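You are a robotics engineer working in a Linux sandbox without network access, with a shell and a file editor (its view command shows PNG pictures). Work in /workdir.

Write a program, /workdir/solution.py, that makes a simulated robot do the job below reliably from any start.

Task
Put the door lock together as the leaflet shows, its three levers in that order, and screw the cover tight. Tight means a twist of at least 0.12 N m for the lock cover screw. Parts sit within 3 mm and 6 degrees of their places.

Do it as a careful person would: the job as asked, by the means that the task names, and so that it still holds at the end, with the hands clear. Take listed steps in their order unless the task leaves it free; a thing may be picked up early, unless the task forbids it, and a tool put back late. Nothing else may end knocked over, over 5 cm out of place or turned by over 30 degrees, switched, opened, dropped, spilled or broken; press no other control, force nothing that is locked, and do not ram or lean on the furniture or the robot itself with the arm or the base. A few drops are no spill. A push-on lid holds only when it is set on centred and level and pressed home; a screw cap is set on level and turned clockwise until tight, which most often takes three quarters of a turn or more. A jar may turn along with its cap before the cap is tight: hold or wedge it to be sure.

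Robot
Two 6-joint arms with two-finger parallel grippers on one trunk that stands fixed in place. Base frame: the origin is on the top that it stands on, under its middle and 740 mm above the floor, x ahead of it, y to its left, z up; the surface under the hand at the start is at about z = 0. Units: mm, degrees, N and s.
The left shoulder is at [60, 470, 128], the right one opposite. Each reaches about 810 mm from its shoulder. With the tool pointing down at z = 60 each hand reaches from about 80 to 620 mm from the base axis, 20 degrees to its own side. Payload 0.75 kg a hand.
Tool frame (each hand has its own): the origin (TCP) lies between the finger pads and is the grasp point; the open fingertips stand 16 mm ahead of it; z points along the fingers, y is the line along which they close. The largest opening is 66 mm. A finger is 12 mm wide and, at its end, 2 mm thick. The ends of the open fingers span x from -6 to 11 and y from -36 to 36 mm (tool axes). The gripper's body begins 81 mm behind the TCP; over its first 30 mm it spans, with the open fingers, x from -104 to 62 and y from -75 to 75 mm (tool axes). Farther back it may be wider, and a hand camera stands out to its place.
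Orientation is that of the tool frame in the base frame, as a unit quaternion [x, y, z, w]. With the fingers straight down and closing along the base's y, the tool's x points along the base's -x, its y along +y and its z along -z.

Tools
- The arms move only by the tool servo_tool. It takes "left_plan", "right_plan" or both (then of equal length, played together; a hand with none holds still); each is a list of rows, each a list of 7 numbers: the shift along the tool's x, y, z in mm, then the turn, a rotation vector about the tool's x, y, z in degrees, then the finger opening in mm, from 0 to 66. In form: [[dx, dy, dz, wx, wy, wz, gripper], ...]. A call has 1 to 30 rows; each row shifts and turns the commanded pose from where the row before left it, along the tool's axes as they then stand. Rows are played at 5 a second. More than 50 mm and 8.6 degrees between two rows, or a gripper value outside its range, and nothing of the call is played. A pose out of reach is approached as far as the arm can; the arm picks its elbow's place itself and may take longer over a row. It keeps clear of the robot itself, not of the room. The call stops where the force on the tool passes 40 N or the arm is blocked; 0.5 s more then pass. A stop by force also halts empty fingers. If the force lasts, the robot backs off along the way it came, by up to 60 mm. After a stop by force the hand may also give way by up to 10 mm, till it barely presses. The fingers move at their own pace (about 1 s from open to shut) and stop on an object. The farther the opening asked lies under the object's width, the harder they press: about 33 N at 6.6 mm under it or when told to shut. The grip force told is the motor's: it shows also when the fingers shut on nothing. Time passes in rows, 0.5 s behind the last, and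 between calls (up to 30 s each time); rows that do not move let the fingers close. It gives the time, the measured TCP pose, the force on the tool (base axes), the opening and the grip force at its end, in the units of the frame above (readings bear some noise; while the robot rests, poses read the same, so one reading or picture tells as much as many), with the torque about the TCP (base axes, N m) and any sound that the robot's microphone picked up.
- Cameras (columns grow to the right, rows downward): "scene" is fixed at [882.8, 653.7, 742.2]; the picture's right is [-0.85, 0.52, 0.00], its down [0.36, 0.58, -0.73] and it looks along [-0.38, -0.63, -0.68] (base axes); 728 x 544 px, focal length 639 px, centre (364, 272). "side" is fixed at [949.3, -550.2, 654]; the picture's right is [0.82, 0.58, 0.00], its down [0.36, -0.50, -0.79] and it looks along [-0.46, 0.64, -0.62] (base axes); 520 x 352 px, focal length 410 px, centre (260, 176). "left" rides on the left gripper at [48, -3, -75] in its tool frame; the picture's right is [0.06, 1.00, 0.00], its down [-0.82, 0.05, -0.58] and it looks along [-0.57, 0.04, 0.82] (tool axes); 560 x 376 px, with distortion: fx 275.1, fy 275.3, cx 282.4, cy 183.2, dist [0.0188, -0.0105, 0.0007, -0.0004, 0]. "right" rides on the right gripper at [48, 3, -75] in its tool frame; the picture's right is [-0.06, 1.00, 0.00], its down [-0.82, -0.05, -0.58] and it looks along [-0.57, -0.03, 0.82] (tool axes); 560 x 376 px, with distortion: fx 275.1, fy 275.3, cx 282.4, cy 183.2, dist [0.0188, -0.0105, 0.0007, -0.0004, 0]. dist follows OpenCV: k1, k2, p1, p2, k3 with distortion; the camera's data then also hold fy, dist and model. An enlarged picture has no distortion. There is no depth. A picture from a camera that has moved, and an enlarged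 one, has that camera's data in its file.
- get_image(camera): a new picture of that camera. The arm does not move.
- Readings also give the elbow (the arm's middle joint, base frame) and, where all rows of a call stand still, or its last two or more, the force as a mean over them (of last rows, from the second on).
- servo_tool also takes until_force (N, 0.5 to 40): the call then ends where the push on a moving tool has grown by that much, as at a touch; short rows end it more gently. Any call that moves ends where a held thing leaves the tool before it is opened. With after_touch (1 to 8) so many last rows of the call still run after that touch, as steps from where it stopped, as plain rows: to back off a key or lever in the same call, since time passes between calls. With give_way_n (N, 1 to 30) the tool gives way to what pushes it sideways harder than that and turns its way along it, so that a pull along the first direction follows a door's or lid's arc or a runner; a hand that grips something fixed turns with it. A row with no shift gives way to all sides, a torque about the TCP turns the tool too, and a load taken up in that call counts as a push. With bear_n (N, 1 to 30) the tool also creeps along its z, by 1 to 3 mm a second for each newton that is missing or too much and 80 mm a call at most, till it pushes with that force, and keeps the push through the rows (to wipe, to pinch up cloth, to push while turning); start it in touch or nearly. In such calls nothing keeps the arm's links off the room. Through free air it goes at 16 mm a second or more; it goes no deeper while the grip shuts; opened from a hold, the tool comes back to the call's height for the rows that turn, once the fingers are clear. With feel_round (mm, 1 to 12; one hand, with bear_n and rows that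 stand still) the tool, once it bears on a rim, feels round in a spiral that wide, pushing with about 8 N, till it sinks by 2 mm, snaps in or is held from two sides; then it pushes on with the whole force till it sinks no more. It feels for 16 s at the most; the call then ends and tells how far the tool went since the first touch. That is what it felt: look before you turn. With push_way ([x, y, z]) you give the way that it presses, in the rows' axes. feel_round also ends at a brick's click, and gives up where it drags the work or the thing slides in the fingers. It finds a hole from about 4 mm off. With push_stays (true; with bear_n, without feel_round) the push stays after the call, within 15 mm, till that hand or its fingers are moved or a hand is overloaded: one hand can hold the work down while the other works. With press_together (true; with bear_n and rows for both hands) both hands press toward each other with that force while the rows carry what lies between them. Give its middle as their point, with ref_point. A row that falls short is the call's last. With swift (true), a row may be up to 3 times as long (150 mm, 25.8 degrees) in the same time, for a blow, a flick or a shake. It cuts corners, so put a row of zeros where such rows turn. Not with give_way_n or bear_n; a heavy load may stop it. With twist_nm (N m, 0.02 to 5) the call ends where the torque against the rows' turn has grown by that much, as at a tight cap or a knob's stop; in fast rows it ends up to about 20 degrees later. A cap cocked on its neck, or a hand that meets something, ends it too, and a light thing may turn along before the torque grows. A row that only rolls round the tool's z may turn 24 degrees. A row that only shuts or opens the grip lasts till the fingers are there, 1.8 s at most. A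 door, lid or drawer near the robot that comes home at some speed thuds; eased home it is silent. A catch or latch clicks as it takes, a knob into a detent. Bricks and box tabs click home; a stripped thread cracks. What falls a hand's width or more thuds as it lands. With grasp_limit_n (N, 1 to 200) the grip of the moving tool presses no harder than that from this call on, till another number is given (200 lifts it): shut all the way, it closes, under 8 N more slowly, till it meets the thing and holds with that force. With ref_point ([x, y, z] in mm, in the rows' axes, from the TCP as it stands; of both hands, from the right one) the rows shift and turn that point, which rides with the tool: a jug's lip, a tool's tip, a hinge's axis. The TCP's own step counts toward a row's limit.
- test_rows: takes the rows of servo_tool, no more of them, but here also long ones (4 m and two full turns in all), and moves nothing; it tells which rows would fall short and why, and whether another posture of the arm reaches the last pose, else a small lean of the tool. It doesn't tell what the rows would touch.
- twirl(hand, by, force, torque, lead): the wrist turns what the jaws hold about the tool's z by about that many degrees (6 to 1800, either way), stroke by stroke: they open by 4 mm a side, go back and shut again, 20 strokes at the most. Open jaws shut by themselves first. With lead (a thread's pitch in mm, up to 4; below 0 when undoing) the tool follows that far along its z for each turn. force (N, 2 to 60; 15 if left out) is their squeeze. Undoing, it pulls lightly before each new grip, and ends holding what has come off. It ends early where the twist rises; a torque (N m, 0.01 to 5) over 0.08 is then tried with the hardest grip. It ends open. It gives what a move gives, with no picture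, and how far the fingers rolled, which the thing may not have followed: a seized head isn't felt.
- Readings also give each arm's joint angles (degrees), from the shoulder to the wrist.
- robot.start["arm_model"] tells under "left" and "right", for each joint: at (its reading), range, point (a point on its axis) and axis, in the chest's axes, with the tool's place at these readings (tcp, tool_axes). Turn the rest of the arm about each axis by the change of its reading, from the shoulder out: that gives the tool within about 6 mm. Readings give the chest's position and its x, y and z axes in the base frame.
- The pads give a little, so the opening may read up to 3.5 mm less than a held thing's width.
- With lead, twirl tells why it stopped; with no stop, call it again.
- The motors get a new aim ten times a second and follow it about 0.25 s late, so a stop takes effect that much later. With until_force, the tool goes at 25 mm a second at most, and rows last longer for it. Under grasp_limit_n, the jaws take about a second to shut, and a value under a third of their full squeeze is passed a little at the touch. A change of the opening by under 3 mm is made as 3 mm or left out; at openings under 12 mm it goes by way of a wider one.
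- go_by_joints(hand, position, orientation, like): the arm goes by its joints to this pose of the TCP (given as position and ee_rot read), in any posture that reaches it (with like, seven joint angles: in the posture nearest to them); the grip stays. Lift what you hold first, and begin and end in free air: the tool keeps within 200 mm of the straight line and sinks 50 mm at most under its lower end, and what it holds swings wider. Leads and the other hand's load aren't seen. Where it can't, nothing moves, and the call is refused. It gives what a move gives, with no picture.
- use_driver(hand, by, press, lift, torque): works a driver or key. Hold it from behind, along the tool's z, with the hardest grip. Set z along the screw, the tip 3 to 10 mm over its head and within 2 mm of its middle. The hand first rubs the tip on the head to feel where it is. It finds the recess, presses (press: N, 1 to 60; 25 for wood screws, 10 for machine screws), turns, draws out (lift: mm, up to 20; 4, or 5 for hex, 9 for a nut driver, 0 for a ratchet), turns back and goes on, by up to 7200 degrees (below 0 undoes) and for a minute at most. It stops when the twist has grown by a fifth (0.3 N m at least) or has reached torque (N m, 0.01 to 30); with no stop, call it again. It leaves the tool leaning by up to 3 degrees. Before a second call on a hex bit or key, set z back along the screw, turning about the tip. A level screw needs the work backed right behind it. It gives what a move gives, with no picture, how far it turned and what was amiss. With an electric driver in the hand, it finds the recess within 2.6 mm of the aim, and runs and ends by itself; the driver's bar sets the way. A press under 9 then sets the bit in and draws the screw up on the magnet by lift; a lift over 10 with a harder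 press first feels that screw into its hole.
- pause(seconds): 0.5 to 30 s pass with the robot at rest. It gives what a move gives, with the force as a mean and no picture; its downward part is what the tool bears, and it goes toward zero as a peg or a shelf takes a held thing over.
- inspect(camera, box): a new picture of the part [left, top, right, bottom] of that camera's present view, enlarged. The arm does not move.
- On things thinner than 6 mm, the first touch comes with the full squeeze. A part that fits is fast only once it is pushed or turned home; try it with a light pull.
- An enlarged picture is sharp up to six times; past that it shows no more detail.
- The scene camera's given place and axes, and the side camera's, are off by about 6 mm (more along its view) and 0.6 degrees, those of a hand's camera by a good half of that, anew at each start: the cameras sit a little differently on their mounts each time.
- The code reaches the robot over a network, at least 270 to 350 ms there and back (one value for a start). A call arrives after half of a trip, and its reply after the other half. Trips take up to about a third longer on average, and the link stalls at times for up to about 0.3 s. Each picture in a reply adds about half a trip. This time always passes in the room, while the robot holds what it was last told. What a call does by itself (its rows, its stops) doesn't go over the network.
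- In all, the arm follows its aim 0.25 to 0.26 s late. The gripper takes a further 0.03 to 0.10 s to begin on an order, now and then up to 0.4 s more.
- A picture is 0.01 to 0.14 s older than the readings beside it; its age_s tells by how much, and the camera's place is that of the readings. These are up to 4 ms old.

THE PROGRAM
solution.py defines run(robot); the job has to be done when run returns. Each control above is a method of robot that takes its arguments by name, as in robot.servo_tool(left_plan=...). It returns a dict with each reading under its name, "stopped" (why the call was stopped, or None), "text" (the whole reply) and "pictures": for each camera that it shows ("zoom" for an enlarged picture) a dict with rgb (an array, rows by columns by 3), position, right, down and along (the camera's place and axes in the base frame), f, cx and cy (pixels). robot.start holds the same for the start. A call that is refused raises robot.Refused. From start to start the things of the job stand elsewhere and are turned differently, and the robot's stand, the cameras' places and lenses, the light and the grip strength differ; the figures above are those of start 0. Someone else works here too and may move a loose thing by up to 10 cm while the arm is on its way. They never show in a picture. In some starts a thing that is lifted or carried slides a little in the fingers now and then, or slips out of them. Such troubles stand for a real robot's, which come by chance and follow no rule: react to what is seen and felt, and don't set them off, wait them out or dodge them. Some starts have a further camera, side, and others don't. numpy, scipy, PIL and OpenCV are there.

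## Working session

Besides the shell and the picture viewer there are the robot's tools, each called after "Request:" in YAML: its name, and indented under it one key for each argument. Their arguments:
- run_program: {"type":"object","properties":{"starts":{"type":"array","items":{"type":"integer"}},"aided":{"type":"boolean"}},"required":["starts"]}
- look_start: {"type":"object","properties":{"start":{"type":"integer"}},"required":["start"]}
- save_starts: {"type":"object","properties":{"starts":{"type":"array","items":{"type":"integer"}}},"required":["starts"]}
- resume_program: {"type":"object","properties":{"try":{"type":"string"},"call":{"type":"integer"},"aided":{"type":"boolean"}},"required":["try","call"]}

Start 0 reads:
time_s: 0.0
left_position: [335.9, 106.5, 218.9]
left_ee_rot: [0.004, 1.0, 0.009, -0.008]
left_contact_force: [-0.5, -0.1, -0.2]
left_wrist_torque: [0.05, 0.03, 0.0]
left_gripper_width: 66.0
left_grasp_force: 0.1
left_joint angles: [52.8, 20.9, 0.0, 63.0, 0.1, 97.4, 52.3]
left_elbow: [159.1, 339.9, 386.8]
right_position: [313.6, -162.0, 280.8]
right_ee_rot: [-0.004, 1.0, -0.007, -0.007]
right_contact_force: [-0.1, -0.1, -0.3]
right_wrist_torque: [-0.03, 0.0, -0.02]
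right_gripper_width: 66.0
right_grasp_force: 0.1
right_joint angles: [50.5, 10.0, 0.0, 67.1, 0.1, 104.1, 50.0]
right_elbow: [130.0, -384.9, 413.0]
chest position: [-0.1, 0.1, 127.9]
chest axes: [[1.0, -0.0002, 0.0], [0.0002, 1.0, 0.0], [0.0, 0.0, 1.0]]
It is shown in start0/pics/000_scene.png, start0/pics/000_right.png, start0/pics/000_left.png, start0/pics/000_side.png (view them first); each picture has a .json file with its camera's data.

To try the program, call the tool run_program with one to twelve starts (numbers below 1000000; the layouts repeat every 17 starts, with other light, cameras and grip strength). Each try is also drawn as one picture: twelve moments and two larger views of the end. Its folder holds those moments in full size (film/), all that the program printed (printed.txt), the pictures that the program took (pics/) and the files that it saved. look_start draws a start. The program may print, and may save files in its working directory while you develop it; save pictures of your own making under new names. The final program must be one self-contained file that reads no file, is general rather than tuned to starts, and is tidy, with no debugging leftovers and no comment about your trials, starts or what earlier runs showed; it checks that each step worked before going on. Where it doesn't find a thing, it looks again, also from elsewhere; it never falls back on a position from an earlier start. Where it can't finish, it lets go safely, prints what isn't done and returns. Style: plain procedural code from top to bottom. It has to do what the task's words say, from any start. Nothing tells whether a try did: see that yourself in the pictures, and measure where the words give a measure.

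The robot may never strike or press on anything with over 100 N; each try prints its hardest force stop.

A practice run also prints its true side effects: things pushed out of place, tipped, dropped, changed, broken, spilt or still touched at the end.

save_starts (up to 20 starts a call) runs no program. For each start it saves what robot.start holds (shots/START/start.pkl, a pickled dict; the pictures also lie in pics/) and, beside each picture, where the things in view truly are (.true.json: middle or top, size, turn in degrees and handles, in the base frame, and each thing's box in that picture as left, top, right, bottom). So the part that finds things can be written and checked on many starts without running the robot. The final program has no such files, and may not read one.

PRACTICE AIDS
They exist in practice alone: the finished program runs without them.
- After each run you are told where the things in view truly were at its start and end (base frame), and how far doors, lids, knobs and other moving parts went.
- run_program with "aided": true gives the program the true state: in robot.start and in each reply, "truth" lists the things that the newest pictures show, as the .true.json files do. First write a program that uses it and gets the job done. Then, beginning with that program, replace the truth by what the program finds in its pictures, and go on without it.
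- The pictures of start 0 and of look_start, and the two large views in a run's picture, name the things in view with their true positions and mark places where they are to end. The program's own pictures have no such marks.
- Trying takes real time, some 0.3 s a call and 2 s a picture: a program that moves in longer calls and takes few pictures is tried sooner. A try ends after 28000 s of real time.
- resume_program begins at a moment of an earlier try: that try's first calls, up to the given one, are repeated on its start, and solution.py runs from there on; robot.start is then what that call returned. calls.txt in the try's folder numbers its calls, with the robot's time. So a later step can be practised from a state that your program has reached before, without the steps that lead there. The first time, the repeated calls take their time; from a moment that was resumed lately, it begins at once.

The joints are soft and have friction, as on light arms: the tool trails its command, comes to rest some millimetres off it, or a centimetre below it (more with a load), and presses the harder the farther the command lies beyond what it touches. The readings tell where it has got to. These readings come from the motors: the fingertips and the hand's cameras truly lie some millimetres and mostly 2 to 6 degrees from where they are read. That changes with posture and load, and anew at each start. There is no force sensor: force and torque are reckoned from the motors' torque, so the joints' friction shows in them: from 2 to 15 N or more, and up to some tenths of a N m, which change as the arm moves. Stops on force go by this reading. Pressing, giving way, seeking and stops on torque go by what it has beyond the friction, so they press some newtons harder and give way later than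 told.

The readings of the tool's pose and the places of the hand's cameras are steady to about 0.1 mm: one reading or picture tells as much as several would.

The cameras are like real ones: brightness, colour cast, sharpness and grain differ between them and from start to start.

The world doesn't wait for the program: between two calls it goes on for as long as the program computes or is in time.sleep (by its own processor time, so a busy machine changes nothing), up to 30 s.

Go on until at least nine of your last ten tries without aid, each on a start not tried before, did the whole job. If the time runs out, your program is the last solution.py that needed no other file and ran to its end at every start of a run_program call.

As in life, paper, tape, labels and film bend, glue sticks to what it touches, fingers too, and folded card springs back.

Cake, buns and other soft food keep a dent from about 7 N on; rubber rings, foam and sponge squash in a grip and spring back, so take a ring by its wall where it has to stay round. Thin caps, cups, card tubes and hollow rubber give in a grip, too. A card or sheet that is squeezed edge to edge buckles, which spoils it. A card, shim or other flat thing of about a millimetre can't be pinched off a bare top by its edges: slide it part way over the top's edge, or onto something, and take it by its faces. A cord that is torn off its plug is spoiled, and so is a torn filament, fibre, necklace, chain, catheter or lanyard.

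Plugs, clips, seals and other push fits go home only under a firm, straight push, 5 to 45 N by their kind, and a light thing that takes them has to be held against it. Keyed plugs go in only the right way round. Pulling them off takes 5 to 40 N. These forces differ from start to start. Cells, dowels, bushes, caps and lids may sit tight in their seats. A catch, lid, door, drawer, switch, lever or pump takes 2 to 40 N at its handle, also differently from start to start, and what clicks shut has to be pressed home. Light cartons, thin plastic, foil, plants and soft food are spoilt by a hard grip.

```bash
cd /workdir; ls -laR . | head -50; cat start0/pics/*.json; nproc; free -g; python3 -c "import numpy, scipy, cv2, PIL; print(numpy.__version__, scipy.__version__, cv2.__version__, PIL.__version__)"; python3 --version
```

```text
.:
total 16
drwxr-xr-x  4 agent agent 4096 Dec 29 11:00 .
drwxr-xr-x 22 root  root  4096 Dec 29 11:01 ..
drwxr-xr-x  2 agent agent 4096 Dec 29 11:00 pics
drwxr-xr-x  3 agent agent 4096 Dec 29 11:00 start0

./pics:
total 8
drwxr-xr-x 2 agent agent 4096 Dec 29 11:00 .
drwxr-xr-x 4 agent agent 4096 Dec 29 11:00 ..

./start0:
total 12
drwxr-xr-x 3 agent agent 4096 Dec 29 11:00 .
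drwxr-xr-x 4 agent agent 4096 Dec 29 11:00 ..
drwxr-xr-x 2 agent agent 4096 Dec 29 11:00 pics

./start0/pics:
total 1488
drwxr-xr-x 2 agent agent   4096 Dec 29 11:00 .
drwxr-xr-x 3 agent agent   4096 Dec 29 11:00 ..
-rw-r--r-- 1 agent agent    274 Jan  1  1970 000_left.json
-rw-r--r-- 1 agent agent 307550 Jan  1  1970 000_left.png
-rw-r--r-- 1 agent agent    276 Jan  1  1970 000_right.json
-rw-r--r-- 1 agent agent 315259 Jan  1  1970 000_right.png
-rw-r--r-- 1 agent agent    195 Jan  1  1970 000_scene.json
-rw-r--r-- 1 agent agent 573797 Jan  1  1970 000_scene.png
-rw-r--r-- 1 agent agent    195 Jan  1  1970 000_side.json
-rw-r--r-- 1 agent agent 292186 Jan  1  1970 000_side.png
{"position": [289.7, 102.7, 294.6], "right": [-0.0524, 0.9984, 0.0179], "down": [0.8259, 0.0333, 0.5629], "along": [0.5615, 0.0443, -0.8263], "f": 275.1, "cx": 282.4, "cy": 183.2, "fy": 275.3, "dist": [0.0188, -0.0105, 0.0007, -0.0004, 0], "model": "radial", "age_s": 0.091}{"position": [265.9, -158.5, 356.5], "right": [0.0515, 0.9986, -0.0156], "down": [0.8247, -0.0337, 0.5646], "along": [0.5632, -0.042, -0.8252], "f": 275.1, "cx": 282.4, "cy": 183.2, "fy": 275.3, "dist": [0.0188, -0.0105, 0.0007, -0.0004, 0], "model": "radial", "age_s": 0.074}{"position": [882.8, 653.7, 742.2], "right": [-0.8519, 0.5237, 0.0], "down": [0.3559, 0.5788, -0.7337], "along": [-0.3843, -0.6251, -0.6794], "f": 638.6, "cx": 364.0, "cy": 272.0, "age_s": 0.097}{"position": [949.3, -550.2, 654.0], "right": [0.8155, 0.5787, 0.0], "down": [0.3566, -0.5025, -0.7876], "along": [-0.4558, 0.6423, -0.6162], "f": 410.1, "cx": 260.0, "cy": 176.0, "age_s": 0.075}2
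               total        used        free      shared  buff/cache   available
Mem:               3           0           3           0           0           3
Swap:              0           0           0
2.3.5 1.16.1 4.12.0 12.3.0
Python 3.13.15
```

View /workdir/start0/pics/000_scene.png

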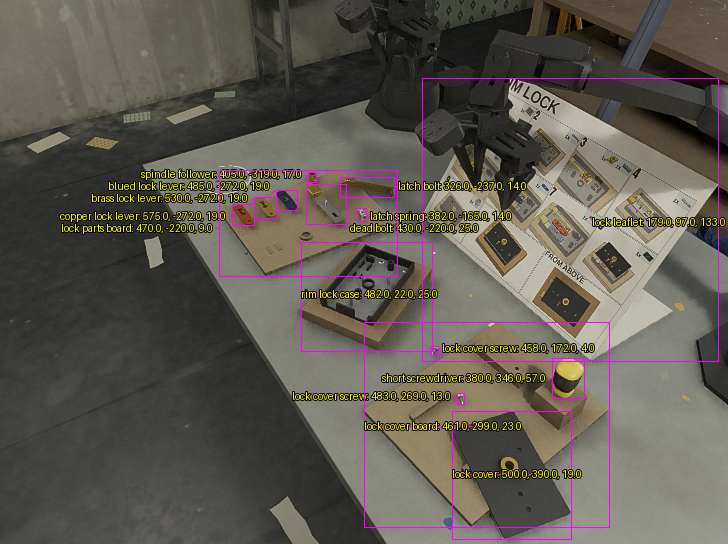

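View /workdir/start0/pics/000_right.png

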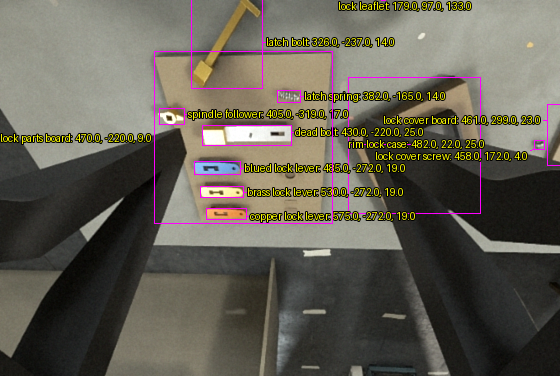

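View /workdir/start0/pics/000_left.png

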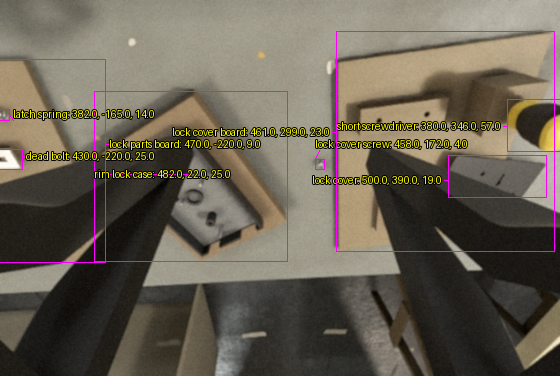

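View /workdir/start0/pics/000_side.png

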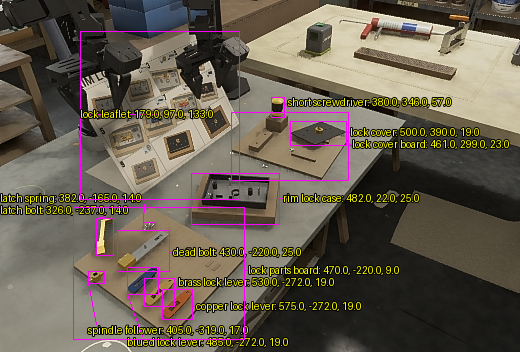

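Request:
save_starts:
  starts: [0,1,2,3,4,5,6,7,8,9,10,11,12,13,14,15,16]

```text
shots/0: start.pkl, pics/000_scene.true.json, pics/000_right.true.json, pics/000_left.true.json, pics/000_side.true.json
shots/1: start.pkl, pics/000_scene.true.json, pics/000_right.true.json, pics/000_left.true.json, pics/000_side.true.json
shots/2: start.pkl, pics/000_scene.true.json, pics/000_right.true.json, pics/000_left.true.json, pics/000_side.true.json
shots/3: start.pkl, pics/000_scene.true.json, pics/000_right.true.json, pics/000_left.true.json, pics/000_side.true.json
shots/4: start.pkl, pics/000_scene.true.json, pics/000_right.true.json, pics/000_left.true.json, pics/000_side.true.json
shots/5: start.pkl, pics/000_scene.true.json, pics/000_right.true.json, pics/000_left.true.json, pics/000_side.true.json
shots/6: start.pkl, pics/000_scene.true.json, pics/000_right.true.json, pics/000_left.true.json, pics/000_side.true.json
shots/7: start.pkl, pics/000_scene.true.json, pics/000_right.true.json, pics/000_left.true.json, pics/000_side.true.json
shots/8: start.pkl, pics/000_scene.true.json, pics/000_right.true.json, pics/000_left.true.json, pics/000_side.true.json
shots/9: start.pkl, pics/000_scene.true.json, pics/000_right.true.json, pics/000_left.true.json, pics/000_side.true.json
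shots/10: start.pkl, pics/000_scene.true.json, pics/000_right.true.json, pics/000_left.true.json, pics/000_side.true.json
shots/11: start.pkl, pics/000_scene.true.json, pics/000_right.true.json, pics/000_left.true.json, pics/000_side.true.json
shots/12: start.pkl, pics/000_scene.true.json, pics/000_right.true.json, pics/000_left.true.json, pics/000_side.true.json
shots/13: start.pkl, pics/000_scene.true.json, pics/000_right.true.json, pics/000_left.true.json, pics/000_side.true.json
shots/14: start.pkl, pics/000_scene.true.json, pics/000_right.true.json, pics/000_left.true.json, pics/000_side.true.json
shots/15: start.pkl, pics/000_scene.true.json, pics/000_right.true.json, pics/000_left.true.json, pics/000_side.true.json
shots/16: start.pkl, pics/000_scene.true.json, pics/000_right.true.json, pics/000_left.true.json, pics/000_side.true.json
```

```bash
cd /workdir; ls -R shots/0; cat shots/0/pics/000_scene.true.json; echo; python3 -c "
import pickle
d=pickle.load(open('shots/0/start.pkl','rb'))
for k,v in d.items():
    if k=='pictures':
        for c,p in v.items():
            print(c,{kk:(vv if kk!='rgb' else vv.shape) for kk,vv in p.items()})
    else: print(k,repr(v))
"
```

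```text
shots/0:
pics
start.pkl

shots/0/pics:
000_left.json
000_left.png
000_left.true.json
000_right.json
000_right.png
000_right.true.json
000_scene.json
000_scene.png
000_scene.true.json
000_side.json
000_side.png
000_side.true.json
{"time_s": 0.0, "things": [{"name": "rim lock case", "centre": [482.0, 22.0, 25.0], "size": [190.0, 140.0, 50.0], "yaw": -151.0, "tilt": 0, "foot_top_z": [0.0, 50.0], "box": [301, 242, 432, 351]}, {"name": "latch bolt", "centre": [326.0, -237.0, 14.0], "size": [108.0, 26.0, 13.0], "yaw": 140.0, "tilt": 9, "foot_top_z": [0.0, 29.0], "box": [340, 177, 394, 197]}, {"name": "latch spring", "centre": [382.0, -165.0, 14.0], "size": [28.0, 10.0, 10.0], "yaw": 77.0, "tilt": 0, "foot_top_z": [9.0, 19.0], "box": [357, 208, 366, 220]}, {"name": "spindle follower", "centre": [405.0, -319.0, 17.0], "size": [32.0, 16.0, 15.0], "yaw": -101.0, "tilt": 0, "foot_top_z": [9.0, 24.0], "box": [308, 172, 316, 182]}, {"name": "dead bolt", "centre": [430.0, -220.0, 25.0], "size": [116.0, 22.0, 15.0], "yaw": 90.0, "tilt": 0, "foot_top_z": [17.0, 32.0], "box": [306, 184, 346, 224]}, {"name": "brass lock lever", "centre": [530.0, -272.0, 19.0], "size": [66.0, 20.0, 3.0], "yaw": 90.0, "tilt": 0, "foot_top_z": [17.0, 20.0], "box": [254, 197, 276, 218]}, {"name": "blued lock lever", "centre": [485.0, -272.0, 19.0], "size": [66.0, 20.0, 3.0], "yaw": 90.0, "tilt": 0, "foot_top_z": [17.0, 20.0], "box": [276, 190, 297, 210]}, {"name": "copper lock lever", "centre": [575.0, -272.0, 19.0], "size": [66.0, 20.0, 3.0], "yaw": 90.0, "tilt": 0, "foot_top_z": [17.0, 20.0], "box": [232, 204, 254, 225]}, {"name": "lock cover", "centre": [500.0, 390.0, 19.0], "size": [146.0, 94.0, 14.0], "yaw": -101.0, "tilt": 9, "foot_top_z": [0.0, 38.0], "box": [452, 411, 571, 539]}, {"name": "lock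 cover screw", "centre": [483.0, 269.0, 13.0], "size": [9.0, 9.0, 14.0], "yaw": 119.0, "tilt": 75, "foot_top_z": [5.0, 20.0], "box": [457, 393, 464, 404]}, {"name": "lock cover screw", "centre": [458.0, 172.0, 4.0], "size": [9.0, 9.0, 14.0], "yaw": 117.0, "tilt": 76, "foot_top_z": [-4.0, 11.0], "box": [431, 346, 438, 355]}, {"name": "lock leaflet", "centre": [179.0, 97.0, 133.0], "size": [420.0, 193.0, 265.0], "yaw": 91.0, "tilt": 0, "foot_top_z": [0.0, 265.0], "box": [422, 78, 718, 361]}, {"name": "short screwdriver", "centre": [380.0, 346.0, 57.0], "size": [95.0, 36.0, 33.0], "yaw": -78.0, "tilt": 83, "foot_top_z": [8.0, 107.0], "handles": [[380.0, 349.0, 83.0]], "box": [552, 358, 584, 398]}, {"name": "lock cover board", "centre": [461.0, 299.0, 23.0], "size": [210.0, 270.0, 45.0], "yaw": 97.0, "tilt": 0, "foot_top_z": [0.0, 45.0], "box": [364, 322, 609, 527]}, {"name": "lock parts board", "centre": [470.0, -220.0, 9.0], "size": [210.0, 270.0, 17.0], "yaw": 90.0, "tilt": 0, "foot_top_z": [0.0, 17.0], "box": [219, 170, 397, 276]}]}
stopped None
text 'time_s: 0.0\nleft_position: [335.9, 106.5, 218.9]\nleft_ee_rot: [0.004, 1.0, 0.009, -0.008]\nleft_contact_force: [-0.5, -0.1, -0.2]\nleft_wrist_torque: [0.05, 0.03, 0.0]\nleft_gripper_width: 66.0\nleft_grasp_force: 0.1\nleft_joint angles: [52.8, 20.9, 0.0, 63.0, 0.1, 97.4, 52.3]\nleft_elbow: [159.1, 339.9, 386.8]\nright_position: [313.6, -162.0, 280.8]\nright_ee_rot: [-0.004, 1.0, -0.007, -0.007]\nright_contact_force: [-0.1, -0.1, -0.3]\nright_wrist_torque: [-0.03, 0.0, -0.02]\nright_gripper_width: 66.0\nright_grasp_force: 0.1\nright_joint angles: [50.5, 10.0, 0.0, 67.1, 0.1, 104.1, 50.0]\nright_elbow: [130.0, -384.9, 413.0]\nchest position: [-0.1, 0.1, 127.9]\nchest axes: [[1.0, -0.0002, 0.0], [0.0002, 1.0, 0.0], [0.0, 0.0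, 1.0]]'
time_s 0.0
left_position [335.9, 106.5, 218.9]
left_ee_rot [0.004, 1.0, 0.009, -0.008]
left_contact_force [-0.5, -0.1, -0.2]
left_wrist_torque [0.05, 0.03, 0.0]
left_gripper_width 66.0
left_grasp_force 0.1
left_joint angles [52.8, 20.9, 0.0, 63.0, 0.1, 97.4, 52.3]
left_elbow [159.1, 339.9, 386.8]
right_position [313.6, -162.0, 280.8]
right_ee_rot [-0.004, 1.0, -0.007, -0.007]
right_contact_force [-0.1, -0.1, -0.3]
right_wrist_torque [-0.03, 0.0, -0.02]
right_gripper_width 66.0
right_grasp_force 0.1
right_joint angles [50.5, 10.0, 0.0, 67.1, 0.1, 104.1, 50.0]
right_elbow [130.0, -384.9, 413.0]
chest position [-0.1, 0.1, 127.9]
chest axes [[1.0, -0.0002, 0.0], [0.0002, 1.0, 0.0], [0.0, 0.0, 1.0]]
scene {'position': array([882.8, 653.7, 742.2]), 'right': array([-0.8519,  0.5237,  0.    ]), 'down': array([ 0.3559,  0.5788, -0.7337]), 'along': array([-0.3843, -0.6251, -0.6794]), 'f': 638.6, 'cx': 364.0, 'cy': 272.0, 'age_s': 0.097, 'rgb': (544, 728, 3)}
right {'position': array([ 265.9, -158.5,  356.5]), 'right': array([ 0.0515,  0.9986, -0.0156]), 'down': array([ 0.8247, -0.0337,  0.5646]), 'along': array([ 0.5632, -0.042 , -0.8252]), 'f': 275.1, 'cx': 282.4, 'cy': 183.2, 'fy': 275.3, 'dist': array([ 0.0188, -0.0105,  0.0007, -0.0004,  0.    ]), 'model': 'radial', 'age_s': 0.074, 'rgb': (376, 560, 3)}
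left {'position': array([289.7, 102.7, 294.6]), 'right': array([-0.0524,  0.9984,  0.0179]), 'down': array([0.8259, 0.0333, 0.5629]), 'along': array([ 0.5615,  0.0443, -0.8263]), 'f': 275.1, 'cx': 282.4, 'cy': 183.2, 'fy': 275.3, 'dist': array([ 0.0188, -0.0105,  0.0007, -0.0004,  0.    ]), 'model': 'radial', 'age_s': 0.091, 'rgb': (376, 560, 3)}
side {'position': array([ 949.3, -550.2,  654. ]), 'right': array([0.8155, 0.5787, 0.    ]), 'down': array([ 0.3566, -0.5025, -0.7876]), 'along': array([-0.4558,  0.6423, -0.6162]), 'f': 410.1, 'cx': 260.0, 'cy': 176.0, 'age_s': 0.075, 'rgb': (352, 520, 3)}
arm_model {'left': {'at': [52.75, 20.93, 0.0, 63.01, 0.09, 97.44, 52.34], 'range': [[-175.0, 175.0], [-104.0, 70.0], [0.0, 0.0], [2.0, 178.0], [-175.0, 175.0], [-105.0, 126.0], [-175.0, 175.0]], 'point': [[60.0, 470.0, -48.0], [60.0, 470.0, 0.0], [60.0, 470.0, 0.0], [158.5, 340.4, 259.0], [278.9, 182.1, 280.1], [339.1, 103.0, 290.7], [337.4, 104.9, 186.0]], 'axis': [[0.0, 0.0, -1.0], [0.796, 0.6052, 0.0], [0.0, 0.0, 0.0], [0.796, 0.6052, 0.0], [-0.6018, 0.7916, -0.1057], [0.7961, 0.6051, -0.0016], [0.0158, -0.0181, 0.9997]], 'slides': [False, False, False, False, False, False, False], 'tcp': [336.0, 106.6, 91.0], 'tool_axes': [[-0.9999, 0.0064, 0.0152], [0.0067, 0.9998, 0.018], [-0.015, 0.0181, -0.9997]]}, 'right': {'at': [50.48, 9.95, 0.0, 67.1, 0.12, 104.08, 49.97], 'range': [[-175.0, 175.0], [-104.0, 70.0], [0.0, 0.0], [2.0, 178.0], [-175.0, 175.0], [-105.0, 126.0], [-175.0, 175.0]], 'point': [[60.0, -470.0, -48.0], [60.0, -470.0, 0.0], [60.0, -470.0, 0.0], [130.3, -384.7, 285.2], [254.3, -234.4, 330.1], [316.3, -159.2, 352.5], [314.9, -160.7, 247.7]], 'axis': [[0.0, 0.0, 1.0], [-0.7715, 0.6363, 0.0], [0.0, 0.0, 0.0], [-0.7715, 0.6363, 0.0], [0.6201, 0.7518, 0.2241], [-0.7717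, 0.6359, 0.002], [-0.0141, -0.014, -0.9998]], 'slides': [False, False, False, False, False, False, False], 'tcp': [313.6, -162.0, 152.8], 'tool_axes': [[-0.9999, -0.0086, 0.0134], [-0.0088, 0.9999, -0.0139], [-0.0133, -0.014, -0.9998]]}}
```

```bash
cd /workdir; python3 -c "
import json,pickle
for s in range(17):
    d=json.load(open(f'shots/{s}/pics/000_scene.true.json'))
    p=pickle.load(open(f'shots/{s}/start.pkl','rb'))
    print('==',s,list(p['pictures']),p['left_position'],p['right_position'],p['arm_model']['left']['point'][1],p['chest position'], p['scene']['position'], p['scene']['f'],p['scene']['rgb'].shape, p['left']['f'],p['left']['rgb'].shape)
    for t in d['things']: print('  ',t['name'].ljust(20),t['centre'],t['yaw'],t['tilt'],t['size'])
" 2>&1 | head -20; python3 -c "
import json,pickle
p=pickle.load(open(f'shots/0/start.pkl','rb'))
print(p.keys())"
```

```text
Traceback (most recent call last):
  File "<string>", line 6, in <module>
    print('==',s,list(p['pictures']),p['left_position'],p['right_position'],p['arm_model']['left']['point'][1],p['chest position'], p['scene']['position'], p['scene']['f'],p['scene']['rgb'].shape, p['left']['f'],p['left']['rgb'].shape)
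                                                                                                                                    ~^^^^^^^^^
KeyError: 'scene'
dict_keys(['stopped', 'text', 'time_s', 'left_position', 'left_ee_rot', 'left_contact_force', 'left_wrist_torque', 'left_gripper_width', 'left_grasp_force', 'left_joint angles', 'left_elbow', 'right_position', 'right_ee_rot', 'right_contact_force', 'right_wrist_torque', 'right_gripper_width', 'right_grasp_force', 'right_joint angles', 'right_elbow', 'chest position', 'chest axes', 'pictures', 'arm_model'])
```

```bash
cd /workdir; python3 -c "
import json,pickle
for s in range(17):
    d=json.load(open(f'shots/{s}/pics/000_scene.true.json'))
    p=pickle.load(open(f'shots/{s}/start.pkl','rb'))
    P=p['pictures']
    print('==',s,list(P),p['left_position'],p['right_position'],p['arm_model']['left']['point'][1],p['chest position'], P['scene']['position'], P['scene']['f'],P['scene']['rgb'].shape, P['left']['f'],P['left']['rgb'].shape)
    print('   ', '; '.join('%s %s y%d t%d'%(t['name'].replace('lock ','').replace('spindle ','').replace('short ',''),[int(v) for v in t['centre']],t['yaw'],t['tilt']) for t in d['things']))
"
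```

```text
== 0 ['scene', 'right', 'left', 'side'] [335.9, 106.5, 218.9] [313.6, -162.0, 280.8] [60.0, 470.0, 0.0] [-0.1, 0.1, 127.9] [882.8 653.7 742.2] 638.6 (544, 728, 3) 275.1 (376, 560, 3)
    rim case [482, 22, 25] y-151 t0; latch bolt [326, -237, 14] y140 t9; latch spring [382, -165, 14] y77 t0; follower [405, -319, 17] y-101 t0; dead bolt [430, -220, 25] y90 t0; brass lever [530, -272, 19] y90 t0; blued lever [485, -272, 19] y90 t0; copper lever [575, -272, 19] y90 t0; cover [500, 390, 19] y-101 t9; cover screw [483, 269, 13] y119 t75; cover screw [458, 172, 4] y117 t76; leaflet [179, 97, 133] y91 t0; screwdriver [380, 346, 57] y-78 t83; cover board [461, 299, 23] y97 t0; parts board [470, -220, 9] y90 t0
== 1 ['scene', 'right', 'left', 'side'] [347.7, 59.0, 217.6] [370.0, -192.8, 218.9] [60.0, 470.0, 0.0] [0.0, -0.1, 128.1] [857.  465.3 832.5] 628.6 (544, 728, 3) 275.1 (376, 560, 3)
    rim case [441, -27, 25] y94 t0; latch bolt [370, -244, 16] y-81 t0; latch spring [434, -394, 5] y-4 t149; follower [507, -259, 17] y126 t0; dead bolt [495, -170, 17] y166 t0; brass lever [533, -330, 19] y84 t0; blued lever [488, -325, 19] y84 t0; copper lever [577, -334, 19] y84 t0; cover [552, 199, 23] y-59 t9; cover screw [451, 340, 12] y77 t71; cover screw [436, 218, 13] y-137 t75; leaflet [200, 57, 133] y92 t0; parts board [478, -271, 9] y84 t0; screwdriver [392, 279, 57] y-71 t83; cover board [478, 242, 23] y103 t0
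== 2 ['scene', 'right', 'left', 'side'] [338.3, 98.4, 219.0] [370.6, -189.8, 220.3] [60.0, 470.0, 0.0] [-0.0, 0.0, 127.8] [947.9 483.8 757.9] 636.1 (544, 728, 3) 275.1 (376, 560, 3)
    rim case [457, 37, 25] y-11 t0; latch bolt [331, -230, 11] y78 t5; latch spring [608, -120, 14] y80 t0; follower [387, -158, 17] y27 t0; dead bolt [440, -289, 22] y90 t8; brass lever [535, -276, 19] y90 t0; blued lever [490, -276, 19] y90 t0; copper lever [580, -276, 19] y90 t0; cover [595, 267, 18] y-125 t9; cover screw [457, 316, 13] y150 t75; cover screw [397, 199, 7] y-89 t180; leaflet [177, 69, 133] y85 t0; parts board [474, -224, 9] y90 t0; screwdriver [393, 370, 57] y-88 t83; cover board [465, 310, 23] y87 t0
== 3 ['scene', 'right', 'left', 'side'] [332.2, 118.6, 219.5] [271.7, -95.8, 277.5] [60.0, 470.0, 0.0] [-0.2, -0.1, 128.0] [874.7 723.5 644.5] 619.5 (544, 728, 3) 275.1 (376, 560, 3)
    rim case [505, 41, 25] y-29 t0; latch bolt [323, -205, 11] y80 t5; latch spring [397, -239, 14] y19 t0; follower [497, -177, 17] y166 t0; dead bolt [577, -199, 18] y-88 t3; brass lever [508, -317, 19] y83 t0; blued lever [464, -312, 19] y83 t0; copper lever [553, -322, 19] y83 t0; cover [606, 347, 19] y110 t10; cover screw [456, 307, 13] y-36 t75; cover screw [459, 358, 13] y-179 t75; leaflet [180, -93, 133] y92 t0; screwdriver [410, 339, 57] y-88 t83; cover board [482, 279, 23] y87 t0; parts board [455, -259, 9] y83 t0
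== 4 ['scene', 'right', 'left', 'side'] [336.3, 107.1, 218.8] [327.1, -131.2, 249.9] [60.0, 470.0, 0.0] [0.1, -0.0, 127.9] [ 819.2 -460.5  937.7] 623.0 (544, 728, 3) 275.1 (376, 560, 3)
    rim case [498, -6, 25] y-13 t0; latch bolt [287, -359, 14] y26 t8; latch spring [438, -207, 14] y-26 t0; follower [504, -170, 8] y33 t90; dead bolt [363, -175, 13] y178 t40; brass lever [495, -343, 19] y88 t0; blued lever [450, -342, 19] y88 t0; copper lever [540, -344, 19] y88 t0; cover [606, 325, 20] y64 t10; cover screw [515, 193, 13] y-7 t75; cover screw [463, 214, 13] y-177 t75; leaflet [171, -81, 133] y87 t0; screwdriver [412, 316, 57] y-79 t83; cover board [492, 267, 23] y95 t0; parts board [437, -289, 9] y88 t0
== 5 ['scene', 'right', 'left', 'side'] [365.1, 202.8, 220.3] [347.4, -691.8, 208.1] [60.0, 470.0, 0.0] [0.1, 0.1, 128.0] [ 890.2 -677.2 1032. ] 747.3 (544, 728, 3) 275.1 (376, 560, 3)
    rim case [403, 101, 25] y-172 t0; latch bolt [344, -125, 16] y-124 t0; latch spring [540, -108, 14] y113 t0; follower [507, -167, 17] y-174 t0; dead bolt [435, -206, 25] y79 t25; brass lever [543, -241, 19] y95 t0; blued lever [498, -245, 19] y95 t0; copper lever [588, -237, 19] y95 t0; cover [602, 436, 18] y-31 t9; cover screw [602, 278, 13] y-130 t75; cover screw [481, 248, 4] y-5 t75; leaflet [159, 65, 133] y91 t0; screwdriver [427, 429, 57] y-94 t83; cover board [491, 361, 23] y81 t0
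== 6 ['scene', 'right', 'left', 'side'] [320.9, 147.6, 241.5] [327.1, -715.9, 213.2] [60.0, 470.0, 0.0] [-0.0, -0.0, 128.0] [1102.6  509.1  699.3] 708.6 (544, 728, 3) 275.1 (376, 560, 3)
    rim case [508, 24, 25] y-168 t0; latch bolt [329, -244, 16] y-160 t0; latch spring [539, -228, 14] y97 t0; follower [528, -152, 17] y-92 t0; dead bolt [401, -149, 17] y129 t0; brass lever [522, -293, 19] y73 t0; blued lever [479, -280, 19] y73 t0; copper lever [565, -306, 19] y73 t0; cover [537, 288, 24] y92 t0; cover screw [595, 173, 4] y-160 t76; cover screw [464, 365, 13] y82 t75; leaflet [192, 141, 133] y93 t0; screwdriver [401, 341, 57] y-83 t83; cover board [477, 287, 23] y92 t0
== 7 ['scene', 'right', 'left', 'side'] [323.0, 142.8, 219.8] [303.3, -739.2, 210.7] [60.0, 470.0, 0.0] [0.1, -0.0, 127.9] [  796.7 -1072.8   711.7] 650.1 (544, 728, 3) 275.1 (376, 560, 3)
    rim case [528, 20, 25] y-164 t0; latch bolt [380, -155, 16] y2 t0; latch spring [587, -212, 14] y63 t0; follower [432, -224, 17] y-103 t0; dead bolt [432, -342, 8] y-3 t0; brass lever [514, -280, 19] y85 t0; blued lever [469, -276, 19] y85 t0; copper lever [559, -284, 19] y85 t0; cover [519, 302, 23] y-92 t6; cover screw [603, 299, 13] y54 t75; cover screw [521, 176, 13] y151 t75; leaflet [181, 124, 133] y86 t0; screwdriver [397, 308, 57] y-80 t83; cover board [476, 258, 23] y95 t0; parts board [459, -223, 9] y85 t0
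== 8 ['scene', 'right', 'left', 'side'] [323.9, 139.4, 220.0] [339.7, -89.2, 219.1] [60.0, 470.0, 0.0] [0.1, 0.0, 127.8] [790.  585.8 802.2] 606.9 (544, 728, 3) 275.1 (376, 560, 3)
    rim case [475, 86, 25] y-3 t0; latch bolt [254, -174, 7] y-102 t0; latch spring [508, -115, 14] y-130 t0; follower [461, -128, 17] y4 t0; dead bolt [578, -127, 18] y-25 t3; brass lever [562, -253, 19] y93 t0; blued lever [518, -255, 19] y93 t0; copper lever [607, -250, 19] y93 t0; cover [555, 308, 24] y118 t0; cover screw [444, 319, 13] y-111 t75; cover screw [455, 359, 13] y-97 t75; leaflet [198, 134, 133] y99 t0; parts board [500, -204, 9] y93 t0; screwdriver [408, 416, 57] y-86 t83; cover board [481, 358, 23] y89 t0
== 9 ['scene', 'right', 'left', 'side'] [327.4, 130.8, 219.4] [306.1, -176.9, 279.7] [60.0, 470.0, 0.0] [-0.1, 0.1, 128.0] [1052.7  547.3  610.3] 696.5 (544, 728, 3) 275.1 (376, 560, 3)
    rim case [436, 15, 25] y174 t0; latch bolt [322, -321, 12] y40 t6; latch spring [536, -286, 14] y74 t0; follower [591, -296, 17] y15 t0; dead bolt [483, -199, 17] y156 t0; brass lever [534, -355, 19] y83 t0; blued lever [490, -350, 19] y83 t0; copper lever [579, -360, 19] y83 t0; cover [576, 269, 23] y-57 t5; cover screw [460, 282, 13] y-68 t75; cover screw [453, 250, 13] y174 t75; leaflet [192, 66, 133] y84 t0; screwdriver [430, 335, 57] y-101 t83; cover board [485, 260, 23] y73 t0; parts board [481, -296, 9] y83 t0
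== 10 ['scene', 'right', 'left', 'side'] [330.0, 126.3, 260.5] [332.0, -114.7, 219.2] [60.0, 470.0, 0.0] [-0.0, -0.1, 128.0] [911.6 664.6 726.5] 616.6 (544, 728, 3) 275.1 (376, 560, 3)
    rim case [509, 35, 25] y-40 t0; latch bolt [308, -267, 13] y-3 t7; latch spring [393, -154, 14] y18 t0; follower [408, -230, 17] y-81 t0; dead bolt [439, -182, 17] y94 t0; brass lever [525, -293, 19] y94 t0; blued lever [480, -296, 19] y94 t0; copper lever [570, -289, 19] y94 t0; cover [566, 372, 22] y-26 t11; cover screw [588, 260, 13] y-56 t75; cover screw [441, 369, 13] y135 t75; leaflet [200, 142, 133] y89 t0; parts board [461, -245, 9] y94 t0; screwdriver [389, 356, 57] y-76 t83; cover board [471, 312, 23] y99 t0
== 11 ['scene', 'right', 'left', 'side'] [326.6, 135.1, 243.8] [329.5, -713.9, 248.0] [60.0, 470.0, 0.0] [0.0, 0.0, 128.2] [727.6 656.6 757.5] 654.4 (544, 728, 3) 275.1 (376, 560, 3)
    rim case [422, 34, 25] y-79 t0; latch bolt [379, -313, 16] y0 t0; latch spring [610, -134, 14] y73 t0; follower [466, -146, 17] y-25 t0; dead bolt [606, -189, 17] y1 t0; brass lever [535, -270, 19] y87 t0; blued lever [490, -268, 19] y87 t0; copper lever [580, -272, 19] y87 t0; cover [540, 252, 23] y-153 t5; cover screw [418, 189, 13] y-112 t75; cover screw [425, 325, 13] y85 t75; screwdriver [380, 339, 57] y-84 t83; leaflet [196, -62, 133] y92 t0; cover board [455, 284, 23] y91 t0
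== 12 ['scene', 'right', 'left', 'side'] [316.2, 157.7, 272.3] [318.3, -724.6, 211.9] [60.0, 470.0, 0.0] [-0.1, -0.1, 128.1] [  948.1 -1008.7   691.7] 578.4 (544, 728, 3) 275.1 (376, 560, 3)
    rim case [423, 36, 25] y3 t0; latch bolt [372, -265, 16] y130 t0; latch spring [578, -179, 15] y177 t6; follower [514, -122, 9] y90 t16; dead bolt [574, -129, 16] y61 t7; brass lever [560, -290, 19] y88 t0; blued lever [515, -289, 19] y88 t0; copper lever [605, -291, 19] y88 t0; cover [606, 211, 17] y105 t10; cover screw [461, 348, 13] y-175 t75; cover screw [441, 232, 13] y-109 t75; screwdriver [391, 325, 57] y-82 t83; leaflet [179, 10, 133] y90 t0; cover board [468, 271, 23] y92 t0
== 13 ['scene', 'right', 'left', 'side'] [327.8, 131.6, 270.9] [304.3, -738.0, 211.2] [60.0, 470.0, 0.0] [0.0, -0.0, 128.0] [1049.2  494.2  743.8] 643.6 (544, 728, 3) 275.1 (376, 560, 3)
    rim case [520, 28, 25] y-80 t0; latch bolt [352, -331, 16] y-20 t0; latch spring [545, -221, 14] y2 t0; follower [634, -249, 8] y78 t180; dead bolt [387, -247, 20] y157 t22; brass lever [518, -303, 19] y81 t0; blued lever [474, -296, 19] y81 t0; copper lever [562, -310, 19] y81 t0; cover [566, 251, 20] y144 t9; cover screw [404, 299, 13] y-161 t75; cover screw [439, 189, 4] y-121 t76; leaflet [163, -50, 133] y90 t0; screwdriver [386, 369, 57] y-92 t83; cover board [453, 303, 23] y83 t0
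== 14 ['scene', 'right', 'left', 'side'] [354.4, 222.8, 241.3] [351.2, -686.1, 211.0] [60.0, 470.0, 0.0] [-0.0, -0.1, 128.1] [1101.3 -851.7  697.6] 522.5 (544, 728, 3) 275.1 (376, 560, 3)
    rim case [506, 77, 25] y175 t0; latch bolt [357, -243, 16] y89 t0; latch spring [589, -177, 14] y-76 t0; follower [472, -178, 17] y107 t0; dead bolt [377, -82, 18] y-153 t15; brass lever [514, -251, 19] y83 t0; blued lever [469, -245, 19] y83 t0; copper lever [559, -256, 19] y83 t0; cover [597, 353, 20] y-50 t9; cover screw [438, 386, 13] y-34 t75; screwdriver [403, 433, 57] y-87 t83; leaflet [179, 39, 133] y96 t0; cover board [475, 373, 23] y88 t0
== 15 ['scene', 'right', 'left', 'side'] [329.9, 127.0, 252.0] [327.1, -130.2, 219.7] [60.0, 470.0, 0.0] [0.2, 0.1, 128.0] [919.9 641.2 758.5] 629.9 (544, 728, 3) 275.1 (376, 560, 3)
    rim case [499, 16, 25] y-15 t0; latch bolt [242, -247, 7] y-94 t0; latch spring [394, -162, 14] y-56 t0; follower [462, -157, 17] y-58 t0; dead bolt [490, -225, 20] y-159 t21; brass lever [531, -310, 19] y91 t0; blued lever [486, -311, 19] y91 t0; copper lever [576, -308, 19] y91 t0; cover [551, 375, 21] y-85 t9; cover screw [520, 228, 13] y-35 t75; cover screw [582, 262, 13] y-54 t75; leaflet [199, 60, 133] y86 t0; parts board [469, -259, 9] y91 t0; screwdriver [402, 351, 57] y-82 t83; cover board [479, 298, 23] y93 t0
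== 16 ['scene', 'right', 'left', 'side'] [338.5, 99.0, 248.2] [319.4, -723.4, 209.2] [60.0, 470.0, 0.0] [0.0, 0.0, 128.1] [841.1 641.6 889.3] 607.0 (544, 728, 3) 275.1 (376, 560, 3)
    rim case [440, 33, 25] y12 t0; latch bolt [329, -243, 15] y143 t14; latch spring [585, -164, 14] y9 t0; follower [504, -227, 17] y28 t0; dead bolt [441, -256, 25] y113 t0; brass lever [554, -265, 19] y113 t0; blued lever [512, -282, 19] y113 t0; copper lever [595, -247, 19] y113 t0; cover [604, 376, 21] y-146 t10; cover screw [483, 307, 13] y-29 t75; cover screw [548, 195, 4] y-64 t76; leaflet [177, 83, 133] y89 t0; screwdriver [421, 347, 57] y-78 t83; cover board [501, 300, 23] y97 t0; parts board [478, -240, 9] y113 t0
```

```bash
cd /workdir; python3 -c "
import pickle,numpy as np,cv2
from PIL import Image
ims=[]
for s in range(1,7):
    p=pickle.load(open(f'shots/{s}/start.pkl','rb'))
    im=p['pictures']['scene']['rgb']
    ims.append(cv2.resize(im,(728,544)))
Image.fromarray(np.vstack([np.hstack(ims[i:i+2]) for i in (0,2,4)])).save('m1.png')
"
```

```text
(no output)
```

View /workdir/m1.png

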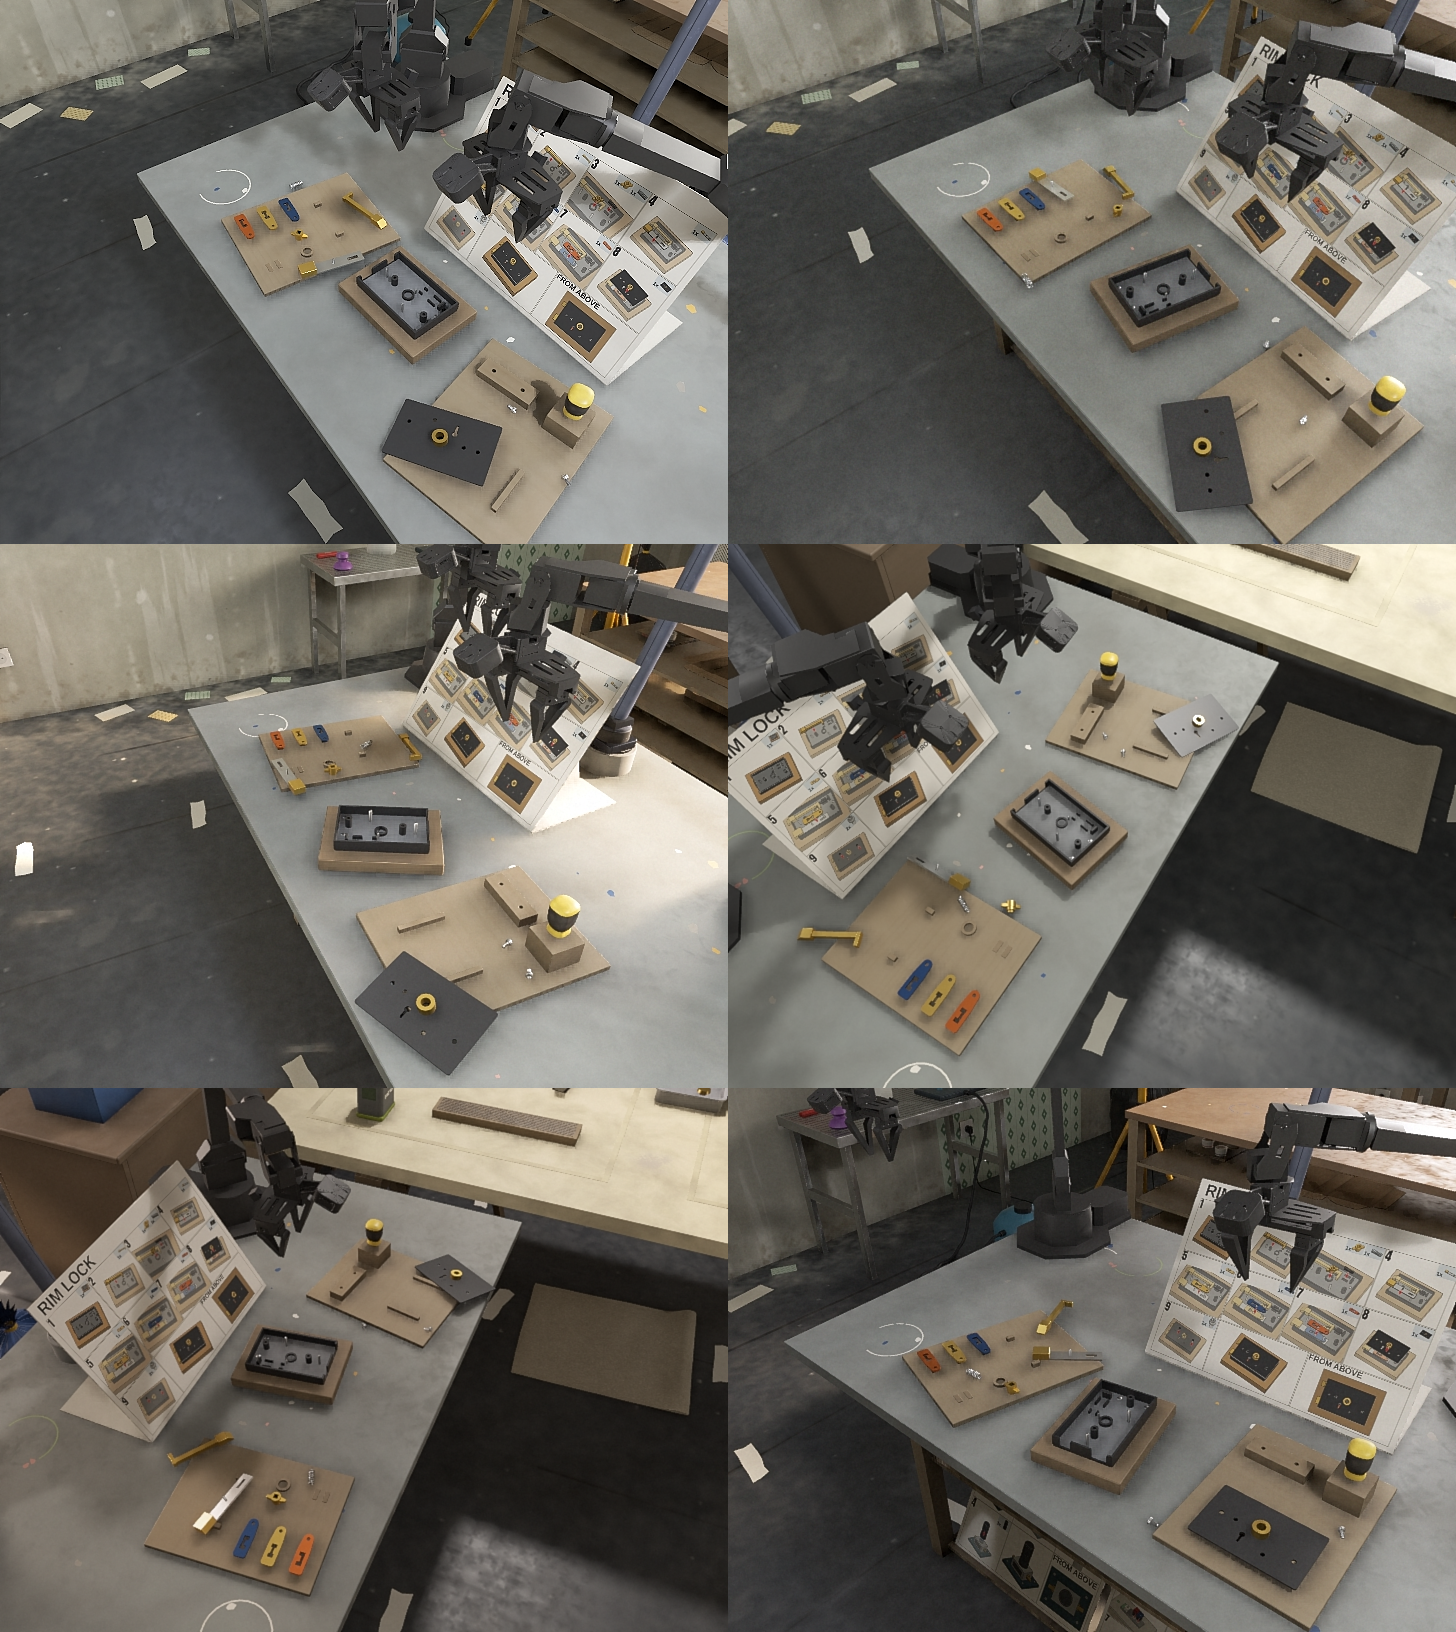

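```bash
cd /workdir; cat > solution.py <<'EOF'
import numpy as np
from PIL import Image
def run(robot):
    print([m for m in dir(robot) if not m.startswith('_')])
    r = robot.servo_tool(left_plan=[[0,40,0,0,0,0,66]]*9)
    print(r['text']); print(list(r['pictures']))
    boxes=[[410,80,728,360],[440,100,560,190],[520,120,640,210],[600,140,720,230],[430,150,550,240],[500,175,620,265],[590,200,710,290],[420,200,540,290],[490,230,610,320],[560,260,680,350],[295,280,455,405],[165,205,385,345],[420,330,680,544]]
    for i,b in enumerate(boxes):
        r=robot.inspect(camera='scene',box=b)
        z=r['pictures']['zoom']
        print(b,z['rgb'].shape,{k:v for k,v in z.items() if k!='rgb'})
    print(r['text'])
    print(r.keys())
    print(r.get('truth'))
EOF
```

```text
(no output)
```

Request:
run_program:
  starts: [6]
  aided: true

```text
start 6: the program ran to its end; ended at 10 s after 14 calls; force stops 0; side effects: none; picture: runs/002_start6/film.png
truly, at the start (base frame, mm): rim lock case middle [508.0, 24.0, 25.0], turned -168.0 degrees; latch bolt middle [329.0, -244.0, 16.0], turned -160.0 degrees; latch spring middle [539.0, -228.0, 14.0], turned 97.0 degrees; spindle follower middle [528.0, -152.0, 17.0], turned -92.0 degrees; dead bolt middle [401.0, -149.0, 17.0], turned 129.0 degrees; brass lock lever middle [522.0, -293.0, 19.0], turned 73.0 degrees; blued lock lever middle [479.0, -280.0, 19.0], turned 73.0 degrees; copper lock lever middle [565.0, -306.0, 19.0], turned 73.0 degrees; lock cover middle [537.0, 288.0, 24.0], turned 92.0 degrees; lock cover screw middle [595.0, 173.0, 4.0], turned -160.0 degrees; lock cover screw middle [464.0, 365.0, 13.0], turned 82.0 degrees; lock leaflet middle [192.0, 141.0, 133.0], turned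 93.0 degrees; short screwdriver middle [401.0, 341.0, 57.0], turned -83.0 degrees; lock cover board middle [477.0, 287.0, 23.0], turned 92.0 degrees
truly, at the end (base frame, mm): rim lock case middle [508.0, 24.0, 25.0], turned -168.0 degrees; latch bolt middle [329.0, -244.0, 16.0], turned -160.0 degrees; latch spring middle [539.0, -228.0, 14.0], turned 97.0 degrees; spindle follower middle [528.0, -152.0, 17.0], turned -92.0 degrees; dead bolt middle [401.0, -149.0, 17.0], turned 129.0 degrees; brass lock lever middle [522.0, -293.0, 19.0], turned 73.0 degrees; blued lock lever middle [479.0, -280.0, 19.0], turned 73.0 degrees; copper lock lever middle [565.0, -306.0, 19.0], turned 73.0 degrees; lock cover middle [537.0, 288.0, 24.0], turned 92.0 degrees; lock cover screw middle [595.0, 173.0, 4.0], turned -160.0 degrees; lock cover screw middle [464.0, 365.0, 13.0], turned 82.0 degrees; short screwdriver middle [401.0, 341.0, 57.0], turned -83.0 degrees; lock cover board middle [477.0, 287.0, 23.0], turned 92.0 degrees; laser level middle [230.0, 870.0, 95.0], turned -90.0 degrees; lock leaflet middle [192.0, 141.0, 133.0], turned 93.0 degrees
,  699.3]), 'right': array([-0.6489,  0.7608,  0.    ]), 'down': array([ 0.4439,  0.3786, -0.8122]), 'along': array([-0.6179, -0.527 , -0.5834]), 'f': 1801.4, 'cx': -108.8, 'cy': -147.4, 'age_s': 0.035}
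2.54 times; it has an f, cx and cy of its own
dict_keys(['stopped', 'text', '2.54 times; it has an f, cx and cy of its own', 'truth', 'pictures'])
[{'name': 'rim lock case', 'centre': [508.0, 24.0, 25.0], 'size': [190.0, 140.0, 50.0], 'yaw': -168.0, 'tilt': 0, 'foot_top_z': [0.0, 50.0]}, {'name': 'latch bolt', 'centre': [329.0, -244.0, 16.0], 'size': [108.0, 26.0, 13.0], 'yaw': -160.0, 'tilt': 0, 'foot_top_z': [9.0, 22.0]}, {'name': 'latch spring', 'centre': [539.0, -228.0, 14.0], 'size': [28.0, 10.0, 10.0], 'yaw': 97.0, 'tilt': 0, 'foot_top_z': [9.0, 19.0]}, {'name': 'spindle follower', 'centre': [528.0, -152.0, 17.0], 'size': [32.0, 16.0, 15.0], 'yaw': -92.0, 'tilt': 0, 'foot_top_z': [9.0, 24.0]}, {'name': 'dead bolt', 'centre': [401.0, -149.0, 17.0], 'size': [116.0, 22.0, 15.0], 'yaw': 129.0, 'tilt': 0, 'foot_top_z': [9.0, 24.0]}, {'name': 'brass lock lever', 'centre': [522.0, -293.0, 19.0], 'size': [66.0, 20.0, 3.0], 'yaw': 73.0, 'tilt': 0, 'foot_top_z': [17.0, 20.0]}, {'name': 'blued lock lever', 'centre': [479.0, -280.0, 19.0], 'size': [66.0, 20.0, 3.0], 'yaw': 73.0, 'tilt': 0, 'foot_top_z': [17.0, 20.0]}, {'name': 'copper lock lever', 'centre': [565.0, -306.0, 19.0], 'size': [66.0, 20.0, 3.0], 'yaw': 73.0, 'tilt': 0, 'foot_top_z': [17.0, 20.0]}, {'name': 'lock cover', 'centre': [537.0, 288.0, 24.0], 'size': [146.0, 94.0, 14.0], 'yaw': 92.0, 'tilt': 0, 'foot_top_z': [17.0, 31.0]}, {'name': 'lock cover screw', 'centre': [595.0, 173.0, 4.0], 'size': [9.0, 9.0, 14.0], 'yaw': -160.0, 'tilt': 76, 'foot_top_z': [-4.0, 12.0]}, {'name': 'lock cover screw', 'centre': [464.0, 365.0, 13.0], 'size': [9.0, 9.0, 14.0], 'yaw': 82.0, 'tilt': 75, 'foot_top_z': [5.0, 20.0]}, {'name': 'short screwdriver', 'centre': [401.0, 341.0, 57.0], 'size': [95.0, 36.0, 33.0], 'yaw': -83.0, 'tilt':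 83, 'foot_top_z': [8.0, 107.0], 'handles': [[400.0, 345.0, 83.0]]}, {'name': 'lock cover board', 'centre': [477.0, 287.0, 23.0], 'size': [210.0, 270.0, 45.0], 'yaw': 92.0, 'tilt': 0, 'foot_top_z': [0.0, 45.0]}, {'name': 'laser level', 'centre': [230.0, 870.0, 95.0], 'size': [90.0, 70.0, 100.0], 'yaw': -90.0, 'tilt': 0, 'foot_top_z': [45.0, 145.0]}, {'name': 'lock leaflet', 'centre': [192.0, 141.0, 133.0], 'size': [420.0, 193.0, 265.0], 'yaw': 93.0, 'tilt': 0, 'foot_top_z': [0.0, 265.0]}]
```

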